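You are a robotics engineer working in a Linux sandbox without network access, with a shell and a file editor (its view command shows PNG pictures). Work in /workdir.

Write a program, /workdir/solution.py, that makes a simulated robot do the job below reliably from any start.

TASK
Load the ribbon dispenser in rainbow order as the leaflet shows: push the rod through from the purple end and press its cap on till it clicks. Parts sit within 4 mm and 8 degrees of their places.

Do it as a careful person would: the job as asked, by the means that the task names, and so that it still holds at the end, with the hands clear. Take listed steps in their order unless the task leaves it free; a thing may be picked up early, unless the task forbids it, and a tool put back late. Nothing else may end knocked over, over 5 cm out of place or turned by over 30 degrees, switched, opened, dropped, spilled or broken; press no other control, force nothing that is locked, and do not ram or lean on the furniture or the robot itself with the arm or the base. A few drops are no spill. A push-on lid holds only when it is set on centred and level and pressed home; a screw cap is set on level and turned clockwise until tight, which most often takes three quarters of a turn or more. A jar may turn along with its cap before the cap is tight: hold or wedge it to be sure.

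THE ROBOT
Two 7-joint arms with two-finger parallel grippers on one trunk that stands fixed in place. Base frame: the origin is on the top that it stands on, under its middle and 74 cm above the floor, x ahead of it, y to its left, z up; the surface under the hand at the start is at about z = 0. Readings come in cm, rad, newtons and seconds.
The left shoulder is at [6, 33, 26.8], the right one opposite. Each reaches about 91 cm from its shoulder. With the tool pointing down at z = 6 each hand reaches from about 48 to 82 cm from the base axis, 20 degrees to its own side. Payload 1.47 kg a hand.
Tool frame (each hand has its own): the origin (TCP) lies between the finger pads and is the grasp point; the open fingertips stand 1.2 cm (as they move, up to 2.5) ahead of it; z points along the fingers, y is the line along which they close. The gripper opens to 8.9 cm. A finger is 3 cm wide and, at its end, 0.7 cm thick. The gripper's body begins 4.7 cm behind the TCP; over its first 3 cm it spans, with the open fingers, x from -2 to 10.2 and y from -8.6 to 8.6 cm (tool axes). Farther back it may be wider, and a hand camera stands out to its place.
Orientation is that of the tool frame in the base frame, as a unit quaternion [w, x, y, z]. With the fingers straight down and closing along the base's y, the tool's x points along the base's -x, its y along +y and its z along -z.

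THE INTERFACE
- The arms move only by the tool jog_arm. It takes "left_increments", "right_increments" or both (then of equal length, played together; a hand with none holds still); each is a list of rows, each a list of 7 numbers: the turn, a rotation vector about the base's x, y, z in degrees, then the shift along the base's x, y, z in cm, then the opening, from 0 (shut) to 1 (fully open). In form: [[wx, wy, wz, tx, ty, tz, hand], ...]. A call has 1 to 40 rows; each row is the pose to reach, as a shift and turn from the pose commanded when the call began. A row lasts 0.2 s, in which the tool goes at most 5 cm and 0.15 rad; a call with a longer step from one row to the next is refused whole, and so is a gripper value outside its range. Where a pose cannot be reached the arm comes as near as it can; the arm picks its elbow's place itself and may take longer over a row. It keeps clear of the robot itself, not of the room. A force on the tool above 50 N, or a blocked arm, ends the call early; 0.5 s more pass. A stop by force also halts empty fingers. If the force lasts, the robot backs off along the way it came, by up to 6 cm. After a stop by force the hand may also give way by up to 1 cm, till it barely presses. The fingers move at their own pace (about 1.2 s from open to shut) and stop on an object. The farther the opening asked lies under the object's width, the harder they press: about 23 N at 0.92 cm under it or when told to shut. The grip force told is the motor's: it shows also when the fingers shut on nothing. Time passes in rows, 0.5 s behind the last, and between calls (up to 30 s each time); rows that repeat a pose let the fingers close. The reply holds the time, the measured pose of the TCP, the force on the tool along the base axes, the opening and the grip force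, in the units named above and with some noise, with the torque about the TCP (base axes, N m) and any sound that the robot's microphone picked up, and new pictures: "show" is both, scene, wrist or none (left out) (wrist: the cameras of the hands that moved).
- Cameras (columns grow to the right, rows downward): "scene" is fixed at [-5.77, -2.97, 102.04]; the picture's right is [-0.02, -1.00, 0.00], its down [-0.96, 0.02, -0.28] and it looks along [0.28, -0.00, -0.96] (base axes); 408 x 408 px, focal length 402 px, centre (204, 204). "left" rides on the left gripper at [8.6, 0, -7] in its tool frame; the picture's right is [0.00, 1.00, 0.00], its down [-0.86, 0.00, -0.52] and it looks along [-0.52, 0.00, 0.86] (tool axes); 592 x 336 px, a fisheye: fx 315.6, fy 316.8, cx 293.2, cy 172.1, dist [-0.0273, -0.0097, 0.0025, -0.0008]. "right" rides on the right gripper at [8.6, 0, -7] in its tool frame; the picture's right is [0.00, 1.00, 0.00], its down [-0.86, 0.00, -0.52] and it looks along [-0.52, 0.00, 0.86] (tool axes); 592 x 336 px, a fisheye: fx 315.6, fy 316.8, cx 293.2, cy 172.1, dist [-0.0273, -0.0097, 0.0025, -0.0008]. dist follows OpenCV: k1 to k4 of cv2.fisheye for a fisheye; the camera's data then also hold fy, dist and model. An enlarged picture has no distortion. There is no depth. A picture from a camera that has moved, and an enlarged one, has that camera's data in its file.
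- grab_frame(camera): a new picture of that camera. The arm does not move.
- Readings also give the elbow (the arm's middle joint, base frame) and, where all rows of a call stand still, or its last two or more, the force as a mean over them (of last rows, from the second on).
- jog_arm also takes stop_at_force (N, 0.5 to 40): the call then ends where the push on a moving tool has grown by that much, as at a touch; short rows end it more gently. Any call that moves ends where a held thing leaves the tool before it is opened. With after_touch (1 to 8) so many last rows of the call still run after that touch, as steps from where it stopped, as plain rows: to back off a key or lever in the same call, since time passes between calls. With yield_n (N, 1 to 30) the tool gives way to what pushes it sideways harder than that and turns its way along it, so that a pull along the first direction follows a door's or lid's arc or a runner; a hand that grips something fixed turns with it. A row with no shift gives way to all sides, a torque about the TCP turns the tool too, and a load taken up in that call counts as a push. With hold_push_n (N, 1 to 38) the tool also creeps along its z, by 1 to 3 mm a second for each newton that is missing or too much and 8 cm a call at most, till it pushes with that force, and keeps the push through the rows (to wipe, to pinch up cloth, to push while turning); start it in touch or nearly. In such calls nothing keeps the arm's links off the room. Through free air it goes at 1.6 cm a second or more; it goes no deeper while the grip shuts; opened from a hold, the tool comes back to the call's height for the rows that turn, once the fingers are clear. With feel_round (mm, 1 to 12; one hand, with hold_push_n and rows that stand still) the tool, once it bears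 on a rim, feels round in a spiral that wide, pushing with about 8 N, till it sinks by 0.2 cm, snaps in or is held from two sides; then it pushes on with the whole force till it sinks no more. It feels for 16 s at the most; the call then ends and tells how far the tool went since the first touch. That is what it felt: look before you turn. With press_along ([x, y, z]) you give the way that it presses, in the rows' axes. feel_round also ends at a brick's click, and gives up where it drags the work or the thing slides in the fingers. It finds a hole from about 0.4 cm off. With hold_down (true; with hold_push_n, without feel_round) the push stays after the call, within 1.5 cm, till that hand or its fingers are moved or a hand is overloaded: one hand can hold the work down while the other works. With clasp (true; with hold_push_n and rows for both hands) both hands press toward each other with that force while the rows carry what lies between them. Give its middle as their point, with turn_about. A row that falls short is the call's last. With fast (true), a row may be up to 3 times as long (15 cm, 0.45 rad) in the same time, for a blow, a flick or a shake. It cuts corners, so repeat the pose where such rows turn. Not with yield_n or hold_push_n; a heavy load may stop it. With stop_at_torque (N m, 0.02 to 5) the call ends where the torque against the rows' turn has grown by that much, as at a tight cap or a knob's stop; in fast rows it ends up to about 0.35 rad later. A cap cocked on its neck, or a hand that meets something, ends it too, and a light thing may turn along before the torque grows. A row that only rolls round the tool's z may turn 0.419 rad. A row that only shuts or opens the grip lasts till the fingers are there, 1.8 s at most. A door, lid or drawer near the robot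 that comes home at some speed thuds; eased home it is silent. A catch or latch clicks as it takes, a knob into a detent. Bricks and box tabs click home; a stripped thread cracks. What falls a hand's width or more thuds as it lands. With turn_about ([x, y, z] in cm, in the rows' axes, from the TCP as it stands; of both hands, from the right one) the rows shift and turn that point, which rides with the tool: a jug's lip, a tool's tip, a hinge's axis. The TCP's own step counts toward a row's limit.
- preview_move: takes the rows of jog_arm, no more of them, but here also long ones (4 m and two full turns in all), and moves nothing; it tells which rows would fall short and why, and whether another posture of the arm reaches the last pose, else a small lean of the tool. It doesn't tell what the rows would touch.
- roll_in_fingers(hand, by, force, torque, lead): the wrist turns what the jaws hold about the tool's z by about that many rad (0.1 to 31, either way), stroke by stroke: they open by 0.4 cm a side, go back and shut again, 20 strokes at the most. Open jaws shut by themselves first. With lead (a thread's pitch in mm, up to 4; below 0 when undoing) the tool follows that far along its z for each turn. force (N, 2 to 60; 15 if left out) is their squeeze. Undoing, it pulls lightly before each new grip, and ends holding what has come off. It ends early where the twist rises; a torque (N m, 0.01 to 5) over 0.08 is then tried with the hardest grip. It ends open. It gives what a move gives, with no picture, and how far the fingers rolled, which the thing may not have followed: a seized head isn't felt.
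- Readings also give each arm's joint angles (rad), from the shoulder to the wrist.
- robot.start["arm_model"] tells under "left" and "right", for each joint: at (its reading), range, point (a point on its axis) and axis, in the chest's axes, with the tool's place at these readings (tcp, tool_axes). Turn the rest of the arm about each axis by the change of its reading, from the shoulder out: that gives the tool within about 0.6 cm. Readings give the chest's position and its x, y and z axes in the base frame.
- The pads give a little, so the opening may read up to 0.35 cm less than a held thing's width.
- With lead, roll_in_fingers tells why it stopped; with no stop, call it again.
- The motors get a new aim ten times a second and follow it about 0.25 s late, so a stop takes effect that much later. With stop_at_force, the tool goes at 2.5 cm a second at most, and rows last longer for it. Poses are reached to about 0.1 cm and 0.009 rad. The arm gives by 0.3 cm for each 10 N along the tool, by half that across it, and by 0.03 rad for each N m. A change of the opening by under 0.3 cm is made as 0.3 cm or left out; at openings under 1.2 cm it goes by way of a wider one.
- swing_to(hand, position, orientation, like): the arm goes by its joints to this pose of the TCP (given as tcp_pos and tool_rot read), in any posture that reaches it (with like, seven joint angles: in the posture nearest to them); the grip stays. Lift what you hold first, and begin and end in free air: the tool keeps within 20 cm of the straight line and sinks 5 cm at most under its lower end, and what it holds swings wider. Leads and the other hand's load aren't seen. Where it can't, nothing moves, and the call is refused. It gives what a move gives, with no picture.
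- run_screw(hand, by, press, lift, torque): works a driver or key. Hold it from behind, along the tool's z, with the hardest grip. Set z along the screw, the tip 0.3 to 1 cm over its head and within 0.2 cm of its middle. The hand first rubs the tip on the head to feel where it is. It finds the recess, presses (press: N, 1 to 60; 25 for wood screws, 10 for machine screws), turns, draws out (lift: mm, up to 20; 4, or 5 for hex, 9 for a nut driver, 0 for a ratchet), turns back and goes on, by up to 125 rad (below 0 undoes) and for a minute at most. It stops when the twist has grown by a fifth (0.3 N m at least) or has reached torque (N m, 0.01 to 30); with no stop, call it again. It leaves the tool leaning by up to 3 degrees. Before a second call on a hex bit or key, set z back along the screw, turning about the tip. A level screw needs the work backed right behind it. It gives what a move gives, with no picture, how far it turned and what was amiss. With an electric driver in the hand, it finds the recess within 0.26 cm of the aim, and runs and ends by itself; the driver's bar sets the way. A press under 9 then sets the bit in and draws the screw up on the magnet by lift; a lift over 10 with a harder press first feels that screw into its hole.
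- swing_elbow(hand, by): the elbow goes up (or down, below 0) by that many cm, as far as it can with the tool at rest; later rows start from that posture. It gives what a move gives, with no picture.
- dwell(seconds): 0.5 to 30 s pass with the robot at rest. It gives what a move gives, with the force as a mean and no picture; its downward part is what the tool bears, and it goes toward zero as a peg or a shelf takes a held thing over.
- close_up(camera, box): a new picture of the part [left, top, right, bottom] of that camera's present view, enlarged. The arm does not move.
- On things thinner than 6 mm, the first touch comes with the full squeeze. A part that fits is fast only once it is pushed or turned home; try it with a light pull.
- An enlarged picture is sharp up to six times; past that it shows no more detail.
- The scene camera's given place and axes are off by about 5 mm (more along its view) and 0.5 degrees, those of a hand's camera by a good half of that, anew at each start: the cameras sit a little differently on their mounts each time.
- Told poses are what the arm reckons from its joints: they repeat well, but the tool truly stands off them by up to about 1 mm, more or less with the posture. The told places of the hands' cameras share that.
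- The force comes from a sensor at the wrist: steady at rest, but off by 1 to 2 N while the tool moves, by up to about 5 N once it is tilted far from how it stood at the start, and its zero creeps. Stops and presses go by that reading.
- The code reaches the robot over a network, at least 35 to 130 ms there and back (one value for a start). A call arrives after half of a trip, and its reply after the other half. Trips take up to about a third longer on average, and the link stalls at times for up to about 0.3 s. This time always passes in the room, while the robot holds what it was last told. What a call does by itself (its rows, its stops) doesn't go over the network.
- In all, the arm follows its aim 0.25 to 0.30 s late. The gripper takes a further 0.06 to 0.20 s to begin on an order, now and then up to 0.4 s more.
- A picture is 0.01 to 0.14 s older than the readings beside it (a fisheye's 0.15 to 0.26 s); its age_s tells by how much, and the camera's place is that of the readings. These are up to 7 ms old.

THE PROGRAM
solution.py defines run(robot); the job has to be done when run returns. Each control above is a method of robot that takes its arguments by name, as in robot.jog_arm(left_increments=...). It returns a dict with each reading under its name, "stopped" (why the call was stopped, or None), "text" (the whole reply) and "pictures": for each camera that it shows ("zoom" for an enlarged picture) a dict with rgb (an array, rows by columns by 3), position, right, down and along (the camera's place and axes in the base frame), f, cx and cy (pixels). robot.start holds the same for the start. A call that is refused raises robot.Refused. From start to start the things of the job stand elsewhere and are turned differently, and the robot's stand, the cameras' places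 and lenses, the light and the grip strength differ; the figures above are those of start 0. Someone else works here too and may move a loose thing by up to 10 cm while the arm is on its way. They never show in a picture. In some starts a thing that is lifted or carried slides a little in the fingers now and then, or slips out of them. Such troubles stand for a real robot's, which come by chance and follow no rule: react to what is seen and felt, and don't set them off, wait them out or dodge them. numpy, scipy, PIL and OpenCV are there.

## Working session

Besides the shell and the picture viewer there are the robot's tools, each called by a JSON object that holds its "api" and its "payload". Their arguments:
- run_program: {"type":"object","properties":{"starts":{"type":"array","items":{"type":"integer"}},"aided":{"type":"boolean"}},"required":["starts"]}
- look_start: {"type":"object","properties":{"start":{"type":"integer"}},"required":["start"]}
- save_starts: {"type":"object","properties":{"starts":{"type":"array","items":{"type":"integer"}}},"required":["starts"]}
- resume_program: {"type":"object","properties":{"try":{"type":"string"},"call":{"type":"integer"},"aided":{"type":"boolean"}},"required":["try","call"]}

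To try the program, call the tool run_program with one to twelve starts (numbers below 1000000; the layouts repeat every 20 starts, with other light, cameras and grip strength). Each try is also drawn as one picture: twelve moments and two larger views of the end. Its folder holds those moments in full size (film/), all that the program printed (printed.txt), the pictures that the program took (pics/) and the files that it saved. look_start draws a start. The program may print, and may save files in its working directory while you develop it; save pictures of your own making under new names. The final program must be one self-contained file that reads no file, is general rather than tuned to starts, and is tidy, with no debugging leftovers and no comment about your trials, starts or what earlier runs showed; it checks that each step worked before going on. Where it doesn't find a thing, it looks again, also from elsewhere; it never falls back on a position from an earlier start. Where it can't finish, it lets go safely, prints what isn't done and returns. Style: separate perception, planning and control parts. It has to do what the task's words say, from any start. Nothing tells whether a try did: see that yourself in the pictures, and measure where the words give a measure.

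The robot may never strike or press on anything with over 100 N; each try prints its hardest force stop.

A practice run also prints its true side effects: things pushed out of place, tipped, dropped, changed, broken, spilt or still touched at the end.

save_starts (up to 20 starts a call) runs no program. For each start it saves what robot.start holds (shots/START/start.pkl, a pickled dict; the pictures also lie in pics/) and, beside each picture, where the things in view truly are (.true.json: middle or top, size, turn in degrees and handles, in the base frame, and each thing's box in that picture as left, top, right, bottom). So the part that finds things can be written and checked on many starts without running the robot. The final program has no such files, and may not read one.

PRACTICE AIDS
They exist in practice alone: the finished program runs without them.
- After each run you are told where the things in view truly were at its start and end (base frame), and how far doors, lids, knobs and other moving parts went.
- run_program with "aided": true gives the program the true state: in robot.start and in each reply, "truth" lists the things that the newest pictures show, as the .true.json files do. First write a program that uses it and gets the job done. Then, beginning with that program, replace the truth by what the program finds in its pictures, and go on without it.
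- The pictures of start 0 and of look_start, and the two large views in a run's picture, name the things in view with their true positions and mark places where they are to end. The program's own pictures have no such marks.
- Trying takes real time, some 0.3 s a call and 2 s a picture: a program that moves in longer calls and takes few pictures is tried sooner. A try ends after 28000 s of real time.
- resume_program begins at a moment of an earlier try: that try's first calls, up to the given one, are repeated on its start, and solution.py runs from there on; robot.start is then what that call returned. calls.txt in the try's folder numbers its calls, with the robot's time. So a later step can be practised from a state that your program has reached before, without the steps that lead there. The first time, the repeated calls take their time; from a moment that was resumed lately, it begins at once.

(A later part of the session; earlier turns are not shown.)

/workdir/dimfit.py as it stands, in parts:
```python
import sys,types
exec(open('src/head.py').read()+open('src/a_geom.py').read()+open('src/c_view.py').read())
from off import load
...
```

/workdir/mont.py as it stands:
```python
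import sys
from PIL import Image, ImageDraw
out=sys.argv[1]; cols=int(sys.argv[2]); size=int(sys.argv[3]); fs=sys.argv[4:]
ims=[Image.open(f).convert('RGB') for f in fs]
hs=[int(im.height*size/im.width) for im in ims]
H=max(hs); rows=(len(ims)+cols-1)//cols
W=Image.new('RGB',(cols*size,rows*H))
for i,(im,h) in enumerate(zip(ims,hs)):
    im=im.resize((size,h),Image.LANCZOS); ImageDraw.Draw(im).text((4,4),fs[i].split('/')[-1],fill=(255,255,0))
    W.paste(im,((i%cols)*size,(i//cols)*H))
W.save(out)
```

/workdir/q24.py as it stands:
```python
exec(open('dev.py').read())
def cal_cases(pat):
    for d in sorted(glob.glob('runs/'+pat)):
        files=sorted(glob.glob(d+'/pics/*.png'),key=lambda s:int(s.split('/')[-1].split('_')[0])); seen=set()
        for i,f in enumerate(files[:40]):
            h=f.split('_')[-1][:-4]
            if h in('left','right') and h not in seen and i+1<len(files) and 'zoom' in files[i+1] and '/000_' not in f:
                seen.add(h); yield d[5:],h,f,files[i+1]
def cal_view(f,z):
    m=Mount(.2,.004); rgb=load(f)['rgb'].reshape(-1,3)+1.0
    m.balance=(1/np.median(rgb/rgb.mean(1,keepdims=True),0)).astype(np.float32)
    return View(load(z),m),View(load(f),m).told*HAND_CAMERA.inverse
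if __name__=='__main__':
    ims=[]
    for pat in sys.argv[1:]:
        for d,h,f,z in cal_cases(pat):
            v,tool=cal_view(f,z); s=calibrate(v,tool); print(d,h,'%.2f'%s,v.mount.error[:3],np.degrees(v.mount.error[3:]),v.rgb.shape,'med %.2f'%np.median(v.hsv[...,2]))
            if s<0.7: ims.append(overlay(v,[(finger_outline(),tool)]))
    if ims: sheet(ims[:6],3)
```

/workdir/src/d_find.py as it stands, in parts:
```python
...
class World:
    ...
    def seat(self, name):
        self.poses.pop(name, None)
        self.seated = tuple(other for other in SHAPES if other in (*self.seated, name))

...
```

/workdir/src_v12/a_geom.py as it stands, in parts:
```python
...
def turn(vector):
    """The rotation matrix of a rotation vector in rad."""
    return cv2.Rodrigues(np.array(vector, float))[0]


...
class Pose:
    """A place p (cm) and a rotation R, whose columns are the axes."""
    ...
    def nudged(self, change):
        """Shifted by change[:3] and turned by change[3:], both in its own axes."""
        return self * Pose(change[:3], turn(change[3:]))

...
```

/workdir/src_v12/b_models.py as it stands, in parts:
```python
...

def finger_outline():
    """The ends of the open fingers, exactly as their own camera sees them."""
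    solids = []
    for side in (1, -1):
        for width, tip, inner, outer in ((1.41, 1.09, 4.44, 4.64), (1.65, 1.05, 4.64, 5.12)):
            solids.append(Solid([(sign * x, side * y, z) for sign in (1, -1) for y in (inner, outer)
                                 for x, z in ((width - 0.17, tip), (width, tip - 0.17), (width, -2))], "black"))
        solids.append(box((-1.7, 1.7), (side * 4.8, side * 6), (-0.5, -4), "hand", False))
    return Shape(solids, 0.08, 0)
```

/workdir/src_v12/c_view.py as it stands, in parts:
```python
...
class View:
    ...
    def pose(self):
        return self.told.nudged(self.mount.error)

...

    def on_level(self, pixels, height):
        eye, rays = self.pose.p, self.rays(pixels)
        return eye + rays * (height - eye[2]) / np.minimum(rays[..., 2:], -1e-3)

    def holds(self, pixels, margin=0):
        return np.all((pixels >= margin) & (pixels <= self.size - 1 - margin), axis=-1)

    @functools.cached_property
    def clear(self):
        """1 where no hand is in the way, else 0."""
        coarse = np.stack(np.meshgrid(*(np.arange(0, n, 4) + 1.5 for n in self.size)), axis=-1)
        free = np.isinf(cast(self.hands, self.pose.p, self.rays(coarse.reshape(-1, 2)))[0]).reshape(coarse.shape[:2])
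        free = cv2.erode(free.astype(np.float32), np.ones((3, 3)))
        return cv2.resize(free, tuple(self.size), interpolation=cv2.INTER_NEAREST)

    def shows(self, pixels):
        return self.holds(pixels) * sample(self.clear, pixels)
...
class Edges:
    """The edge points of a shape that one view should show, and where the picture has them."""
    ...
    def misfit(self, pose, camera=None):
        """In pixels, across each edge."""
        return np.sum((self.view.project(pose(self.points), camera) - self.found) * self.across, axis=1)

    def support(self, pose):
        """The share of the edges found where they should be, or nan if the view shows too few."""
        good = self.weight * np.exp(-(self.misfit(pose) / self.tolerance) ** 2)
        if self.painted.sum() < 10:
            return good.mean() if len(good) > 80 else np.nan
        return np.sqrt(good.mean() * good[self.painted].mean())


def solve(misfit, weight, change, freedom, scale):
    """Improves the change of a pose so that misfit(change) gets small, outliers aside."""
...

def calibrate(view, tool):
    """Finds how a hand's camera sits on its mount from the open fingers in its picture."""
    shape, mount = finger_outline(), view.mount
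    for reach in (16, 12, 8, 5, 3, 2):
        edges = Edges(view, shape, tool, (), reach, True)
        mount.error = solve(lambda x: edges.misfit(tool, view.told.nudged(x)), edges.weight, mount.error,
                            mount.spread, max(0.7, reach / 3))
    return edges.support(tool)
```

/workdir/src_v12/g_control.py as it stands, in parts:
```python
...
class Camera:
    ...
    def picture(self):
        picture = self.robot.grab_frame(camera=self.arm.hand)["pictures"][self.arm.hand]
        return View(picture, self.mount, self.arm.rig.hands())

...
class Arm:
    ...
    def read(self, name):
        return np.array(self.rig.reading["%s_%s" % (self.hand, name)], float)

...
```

View /workdir/v/m.png

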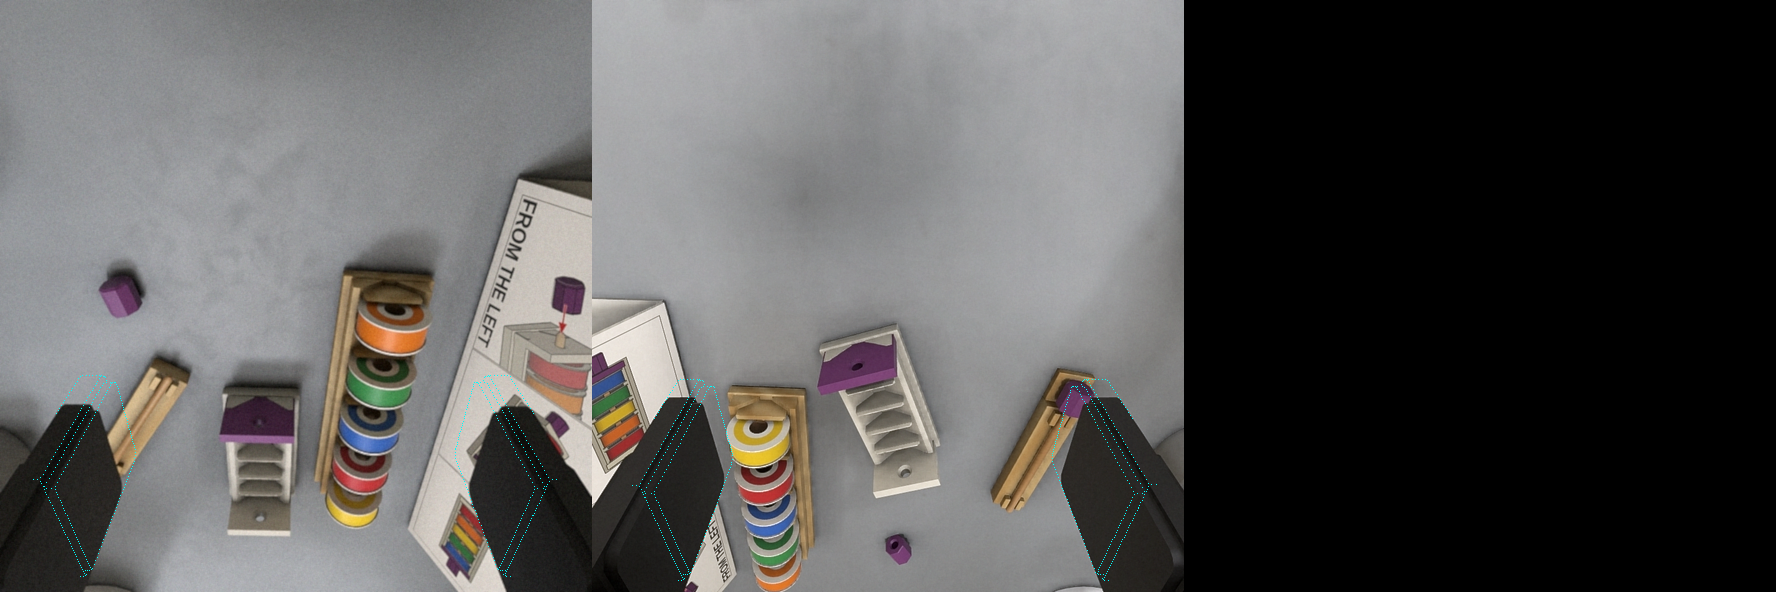

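```bash
cd /workdir && python3 - <<'E'
s=open('src/c_view.py').read()
a=s.index('def calibrate(view, tool)')
print(s[a:])
s=s[:a]+'''def fit_mount(view, tool, shift):
    """Fits the camera's seat to the open fingers, setting out from a shift. Returns the support and the seat."""
    shape, mount = finger_outline(), view.mount
    mount.error = np.append(shift, np.zeros(3))
    for reach in (40, 28, 20, 14, 10, 7, 5, 3, 2):
        edges = Edges(view, shape, tool, (), reach, True)
        mount.error = solve(lambda x: edges.misfit(tool, view.told.nudged(x)), edges.weight, mount.error,
                            mount.spread, max(0.7, reach / 3))
    return np.nan_to_num(edges.support(tool)), mount.error


def calibrate(view, tool):
    """Finds how a hand's camera sits on its mount from the open fingers in its picture. Returns how sure that is."""
    best, error = 0, np.zeros(6)
    for shift in np.array(list(itertools.product((0, 0.6, -0.6), repeat=3))) * [1, 1, 1.5]:
        best, error = max((best, error), fit_mount(view, tool, shift), key=lambda pair: pair[0])
        if best > 0.7:
            break
    view.mount.error = error
    return best
'''
open('src/c_view.py','w').write(s)
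s=open('src/b_models.py').read()
s=s.replace('def finger_outline():','@functools.cache\ndef finger_outline():')
open('src/b_models.py','w').write(s)
E
cat > q25.py <<'E'
exec(open('q24.py').read().split("if __name__")[0])
_fm=fit_mount; N=[0]
def fit_mount(*a): N[0]+=1; return _fm(*a)
def old(view,tool):
    shape, mount = finger_outline(), view.mount; mount.error=np.zeros(6)
    for reach in (16, 12, 8, 5, 3, 2):
        edges = Edges(view, shape, tool, (), reach, True)
        mount.error = solve(lambda x: edges.misfit(tool, view.told.nudged(x)), edges.weight, mount.error, mount.spread, max(0.7, reach / 3))
    return edges.support(tool),mount.error
rng=np.random.default_rng(int(sys.argv[1])); seen=set(); S=[]
for k,(d,h,f,z) in enumerate(cal_cases('0[34]*')):
    key=(d.split('start')[1],h)
    if key in seen: continue
    seen.add(key)
    if len(seen)%2!=int(sys.argv[1]): continue
    v,tool=cal_view(f,z)
    if v.rgb.shape[0]!=592 or abs(v.focal[0]-556)>120: continue
    s0,e0=old(v,tool); N[0]=0; t=time.time(); s=calibrate(v,tool); e=v.mount.error.copy(); n=N[0]; t=time.time()-t; true=v.pose
    off=rng.normal(0,1,3)*[.45,.45,.7]; v.told=true*Pose(-off)*Pose(R=turn(-e[3:])); N[0]=0; s2=calibrate(v,tool); d2=np.linalg.norm(v.pose.p-true.p)
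    S.append((s,d2,n,N[0]))
    if s<0.72 or np.linalg.norm((e-e0)[:3])>0.03 or n>1 or d2>0.06 or s2<0.7 or N[0]>3: print(d,h,'old %.2f new %.2f n%d %.1fs'%(s0,s,n,t),e[:3],'diff %.3f'%np.linalg.norm((e-e0)[:3]),'| off',off,'s %.2f err %.3f n%d'%(s2,d2,N[0]),flush=True)
S=np.array(S); print(len(S),'min support',S[:,0].min(),'max err',S[:,1].max(),'mean n',S[:,2:].mean(0))
E
(OMP_NUM_THREADS=1 python3 q25.py 0 > v/a.txt 2>&1 & OMP_NUM_THREADS=1 python3 q25.py 1 > v/b.txt 2>&1; wait); cat v/a.txt v/b.txt
```

```text
def calibrate(view, tool):
    """Finds how a hand's camera sits on its mount from the open fingers in its picture."""
    shape, mount = finger_outline(), view.mount
    for reach in (16, 12, 8, 5, 3, 2):
        edges = Edges(view, shape, tool, (), reach, True)
        mount.error = solve(lambda x: edges.misfit(tool, view.told.nudged(x)), edges.weight, mount.error,
                            mount.spread, max(0.7, reach / 3))
    return edges.support(tool)

Traceback (most recent call last):
  File "/workdir/q25.py", line 22, in <module>
    S=np.array(S); print(len(S),'min support',S[:,0].min(),'max err',S[:,1].max(),'mean n',S[:,2:].mean(0))
                                              ~^^^^^
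IndexError: too many indices for array: array is 1-dimensional, but 2 were indexed
Traceback (most recent call last):
  File "/workdir/q25.py", line 22, in <module>
    S=np.array(S); print(len(S),'min support',S[:,0].min(),'max err',S[:,1].max(),'mean n',S[:,2:].mean(0))
                                              ~^^^^^
IndexError: too many indices for array: array is 1-dimensional, but 2 were indexed
```

```bash
cd /workdir && cat runs/048_start406/pics/012_zoom.json runs/048_start400/pics/012_zoom.json 2>/dev/null; ls runs/048_start406/pics | head -14; sed -i 's/ or abs(v.focal\[0\]-556)>120//' q25.py; (OMP_NUM_THREADS=1 python3 q25.py 0 > v/a.txt 2>&1 & OMP_NUM_THREADS=1 python3 q25.py 1 > v/b.txt 2>&1; wait); cat v/a.txt v/b.txt
```

```text
{"position": [33.06, 37.55, 31.94], "right": [1.0, -0.0015, -0.0015], "down": [-0.0004, -0.8564, 0.5165], "along": [-0.002, -0.5165, -0.8564], "f": 431.2, "cx": 296.3, "cy": 305.1, "age_s": 0.217}000_left.json
000_left.png
000_right.json
000_right.png
000_scene.json
000_scene.png
011_left.json
011_left.png
012_zoom.json
012_zoom.png
013_left.json
013_left.png
016_left.json
016_left.png
034_start35 right old 0.78 new 0.78 n1 0.2s [ 0.033 -0.025  0.06 ] diff 0.000 | off [-1.046 -0.098 -0.872] s 0.76 err 0.070 n3
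038_start104 right old 0.82 new 0.82 n1 0.2s [ 0.054 -0.008 -0.639] diff 0.000 | off [ 0.672 -0.567  1.06 ] s 0.83 err 0.063 n1
042_start120 right old 0.75 new 0.75 n1 0.2s [ 0.047  0.084 -0.226] diff 0.001 | off [ 0.583 -0.34   1.182] s 0.73 err 0.064 n1
043_start216 right old 0.84 new 0.84 n1 0.2s [ 0.205 -0.138  0.196] diff 0.000 | off [-1.013  0.174 -0.407] s 0.83 err 0.073 n1
044_start248 right old 0.37 new 0.84 n1 0.2s [-0.045 -0.164  0.757] diff 0.663 | off [0.469 0.631 0.805] s 0.83 err 0.038 n1
044_start250 right old 0.84 new 0.84 n1 0.1s [ 0.166 -0.03   0.199] diff 0.000 | off [-1.064  0.553  0.238] s 0.84 err 0.063 n1
048_start400 right old 0.77 new 0.77 n1 0.2s [-0.22  -0.178 -0.35 ] diff 0.000 | off [ 1.38  -0.035 -1.412] s 0.36 err 1.648 n27
048_start411 right old 0.36 new 0.85 n1 0.2s [-0.103 -0.235  0.614] diff 0.667 | off [-0.663  0.542  1.113] s 0.84 err 0.033 n2
048_start416 right old 0.83 new 0.83 n1 0.2s [ 0.389  0.315 -0.487] diff 0.000 | off [-0.565 -0.532 -1.238] s 0.83 err 0.060 n3
048_start417 right old 0.82 new 0.82 n1 0.2s [-0.054  0.028  0.157] diff 0.000 | off [-0.434 -1.398 -0.8  ] s 0.82 err 0.046 n25
81 min support 0.7459381253957195 max err 1.6482638130818505 mean n [1.    1.691]
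036_start71 left old 0.83 new 0.83 n1 0.2s [-0.096 -0.085  0.329] diff 0.000 | off [-1.22  -0.85  -0.122] s 0.83 err 0.059 n20
043_start233 left old 0.78 new 0.78 n1 0.2s [0.072 0.083 0.087] diff 0.000 | off [ 0.686 -0.686 -1.726] s 0.78 err 0.031 n18
043_start235 left old 0.84 new 0.84 n1 0.1s [ 0.009 -0.09   0.391] diff 0.000 | off [ 0.278  1.147 -0.701] s 0.83 err 0.063 n1
045_start303 left old 0.78 new 0.78 n1 0.1s [ 0.256 -0.15  -0.248] diff 0.000 | off [-0.529  0.072 -1.496] s 0.79 err 0.055 n6
046_start312 left old 0.79 new 0.79 n1 0.1s [-0.091  0.156  0.577] diff 0.000 | off [ 1.292  0.396 -0.798] s 0.78 err 0.078 n12
046_start315 left old 0.83 new 0.83 n1 0.2s [ 0.1   -0.177  0.27 ] diff 0.000 | off [ 0.433 -1.22   0.029] s 0.83 err 0.039 n7
046_start318 left old 0.82 new 0.82 n1 0.2s [ 0.075  0.228 -0.585] diff 0.002 | off [ 0.909 -0.479  0.261] s 0.82 err 0.063 n1
047_start273 left old 0.35 new 0.80 n1 0.2s [ 0.097 -0.312  0.626] diff 0.613 | off [-0.254 -0.06  -0.819] s 0.80 err 0.036 n1
048_start406 left old 0.26 new 0.74 n1 0.2s [ 0.003 -0.333  0.938] diff 1.047 | off [-0.514 -0.336  0.251] s 0.73 err 0.028 n1
81 min support 0.7344102759070813 max err 0.07811777521445537 mean n [1.    1.753]
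```

```bash
cd /workdir && for s in 400 416 419; do echo == $s; sed -n '/DROP/,$p' runs/048_start$s/log.txt | grep -vE "^   (red|orange|yellow|green|blue|cap)" | cut -c1-170 | head -$([ $s = 419 ] && echo 40 || echo 16); done; f(){ ls runs/048_start$1/fit*.jpg | tail -$2 | head -1; }; l(){ ls runs/048_start$1/pics/*_$2.png | tail -$3 | head -1; }; python3 mont.py v/m.png 3 592 $(f 400 6) $(l 400 left 1) $(l 400 right 2) $(f 416 6) $(l 416 left 1) $(l 416 right 2) $(l 419 left 6) $(l 419 left 5) $(l 419 right 6)
```

```text
== 400
DROP cradle [23.10 -1.57 9.13] heading 83.6 slope 3.4
Trouble: dropped.
#49 cpu99 put_back right
#75 cpu104 survey 6
  seated () missing []
   cradle [24.59 -3.51 0.05] heading 80.1 slope -0.0
   rod [21.46 -27.66 2.10] heading 82.1 slope -0.8
#75 cpu149 place_cradle 
#75 cpu159 approach cradle right c0.5 -> [42.00 6.00 0.00] heading 105.0 slope 0.0
  fit008 #79 cradle [24.67 -3.51 0.10] heading 79.9 slope -0.0 moved [ 0.02 -0.08  0.1 ] sup [0.23] err [ 0.32 -0.12 -1.2 ] -0.1
  fit009 #79 cradle [25.00 -3.55 0.15] heading 79.9 slope -0.0 moved [ 0.03 -0.01  0.03] sup [0.22] err [ 0.33 -0.45 -1.15] -0.1
  fit010 #79 cradle [24.61 -3.51 0.08] heading 79.4 slope -0.0 moved [-0.49 -0.02  0.08] sup [0.21] err [ 0.31 -0.06 -1.22] -0.6
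  fit011 #79 cradle [24.43 -3.97 0.03] heading 78.3 slope 0.0 moved [0.02 0.07 0.03] sup [0.11] err [-0.18  0.03 -1.27] -1.7
  fit012 #79 cradle [23.87 -3.37 0.04] heading 80.3 slope -0.0 moved [0.01 0.13 0.04] sup [0.14] err [ 0.31  0.69 -1.26] 0.3
  fit013 #79 cradle [24.71 -3.52 0.08] heading 80.1 slope -0.0 moved [0.01 0.48 0.08] sup [0.22] err [ 0.31 -0.16 -1.22] 0.1
Trouble: the cradle is not as expected.
== 416
DROP cradle [20.44 -15.03 8.89] heading -17.9 slope 1.9
Trouble: dropped.
#51 cpu60 put_back right
#77 cpu66 survey 6
  seated () missing []
   cradle [22.16 -13.90 0.10] heading -20.5 slope 0.1
   rod [31.31 -27.94 1.65] heading 91.3 slope 0.1
#77 cpu87 place_cradle 
#77 cpu95 approach cradle right c0.0 -> [42.00 -28.00 0.00] heading 105.0 slope 0.0
  fit018 #81 cradle [22.06 -13.70 -0.04] heading -21.7 slope 0.0 moved [-0.17  0.16 -0.04] sup [0.19] err [-0.47  0.25 -0.94] -0.7
  fit019 #81 cradle [21.96 -13.90 -0.09] heading -19.7 slope 0.0 moved [-0.03  0.01  0.03] sup [0.15] err [-0.48  0.04 -0.99] 1.3
  fit020 #81 cradle [22.27 -14.07 0.18] heading -19.3 slope -0.0 moved [-0.34 -0.11  0.18] sup [0.08] err [-0.13 -0.01 -0.72] 1.7
  fit021 #81 cradle [21.93 -13.87 -0.11] heading -19.4 slope 0.1 moved [ 0.27 -0.05 -0.11] sup [0.22] err [-0.52  0.06 -1.01] 1.6
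  fit022 #81 cradle [22.08 -13.58 -0.04] heading -19.7 slope 0.1 moved [-0.18 -0.32 -0.04] sup [0.11] err [-0.48  0.38 -0.94] 1.3
  fit023 #81 cradle [21.67 -14.73 -0.10] heading -18.6 slope 0.1 moved [-0.17 -0.35 -0.1 ] sup [0.16] err [-0.5  -0.83 -1.  ] 2.4
Trouble: the cradle is not as expected.
== 419
DROP cradle [24.60 -16.84 8.47] heading 72.6 slope 12.3
Trouble: dropped.
#50 cpu61 put_back left
#76 cpu66 survey 6
  seated ('rod',) missing []
   cradle [25.05 -15.46 2.04] heading 72.2 slope 15.4
#76 cpu122 place_cradle 
#76 cpu129 approach cradle right c0.0 -> [34.00 22.00 0.00] heading 90.0 slope 0.0
  fit013 #80 cradle [25.10 -15.23 1.99] heading 72.1 slope 15.7 moved [ 0.22  0.03 -0.12] sup [0.71] err [ 0.13 -0.01 -0.05] 0.1
  fit014 #82 cradle [25.12 -15.21 1.98] heading 72.1 slope 15.8 moved [ 0.02 -0.01 -0.02] sup [0.68] err [ 0.15 -0.02 -0.07] 0.1
  fit015 #82 cradle [25.12 -15.21 1.98] heading 72.1 slope 15.8 moved [ 0.02 -0.01 -0.02] sup [0.68] err [ 0.15 -0.02 -0.07] 0.1
  fit016 #82 cradle [25.18 -15.02 2.05] heading 72.0 slope 14.4 moved [-0.27 -0.01 -0.01] sup [0.12] err [ 0.43 -0.02 -0.05] 0.0
  fit017 #82 cradle [25.02 -15.51 1.90] heading 72.1 slope 16.8 moved [ 0.19 -0.01 -0.01] sup [0.11] err [-0.24 -0.02 -0.06] 0.1
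  fit018 #82 cradle [24.67 -14.85 2.26] heading 72.3 slope 16.8 moved [ 0.3  -0.08  0.2 ] sup [0.29] err [0.38 0.53 0.13] 0.3
  fit019 #82 cradle [25.72 -15.15 2.32] heading 72.0 slope 16.9 moved [0.35 0.03 0.24] sup [0.31] err [ 0.42 -0.58  0.18] 0.0
   #84 t188 jog_arm right p[ 24.93 -15.7    5.95] f[0.1 0.1 0.1] gap 7.60  
  fit020 #88 cradle [25.05 -15.26 8.58] heading 72.2 slope 15.5 moved [-0.02  0.01  0.03] sup [0.58] err [ 0.18  0.05 -0.08] 0.2
  fit021 #88 cradle [25.05 -15.26 8.57] heading 72.2 slope 15.5 moved [-0.02  0.01  0.03] sup [0.58] err [ 0.18  0.05 -0.09] 0.2
  fit022 #88 cradle [25.05 -15.26 8.57] heading 72.2 slope 15.5 moved [0.14 0.01 0.61] sup [0.58] err [ 0.18  0.05 -0.09] 0.2
  fit023 #88 cradle [25.05 -15.26 8.58] heading 72.2 slope 15.5 moved [-0.18  0.01 -0.54] sup [0.58] err [ 0.18  0.05 -0.08] 0.2
  fit024 #88 cradle [25.23 -14.71 8.64] heading 72.2 slope 16.4 moved [-0.02  0.01  0.09] sup [0.09] err [ 0.71  0.05 -0.18] 0.2
  fit025 #88 cradle [24.93 -15.66 8.36] heading 72.3 slope 16.4 moved [ 0.1   0.   -0.22] sup [0.09] err [-0.32  0.05 -0.17] 0.3
DROP cradle [29.15 0.46 8.56] heading 80.9 slope 12.5
Trouble: dropped.
#93 cpu132 put_back right
#119 cpu138 survey 6
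  seated () missing ['rod']
   cradle [31.94 -0.69 0.04] heading 82.2 slope -0.0
#149 cpu256 survey 14
  seated () missing ['rod']
   cradle [29.65 -0.16 1.81] heading 81.7 slope -0.4
Trouble: not found: rod.
#173 cpu401 survey 6
  seated () missing ['rod']
   cradle [29.67 -0.17 1.84] heading 81.7 slope -0.5
#203 cpu460 survey 14
  seated () missing ['rod']
   cradle [29.66 -0.16 1.82] heading 81.7 slope -0.4
Trouble not found: rod
```

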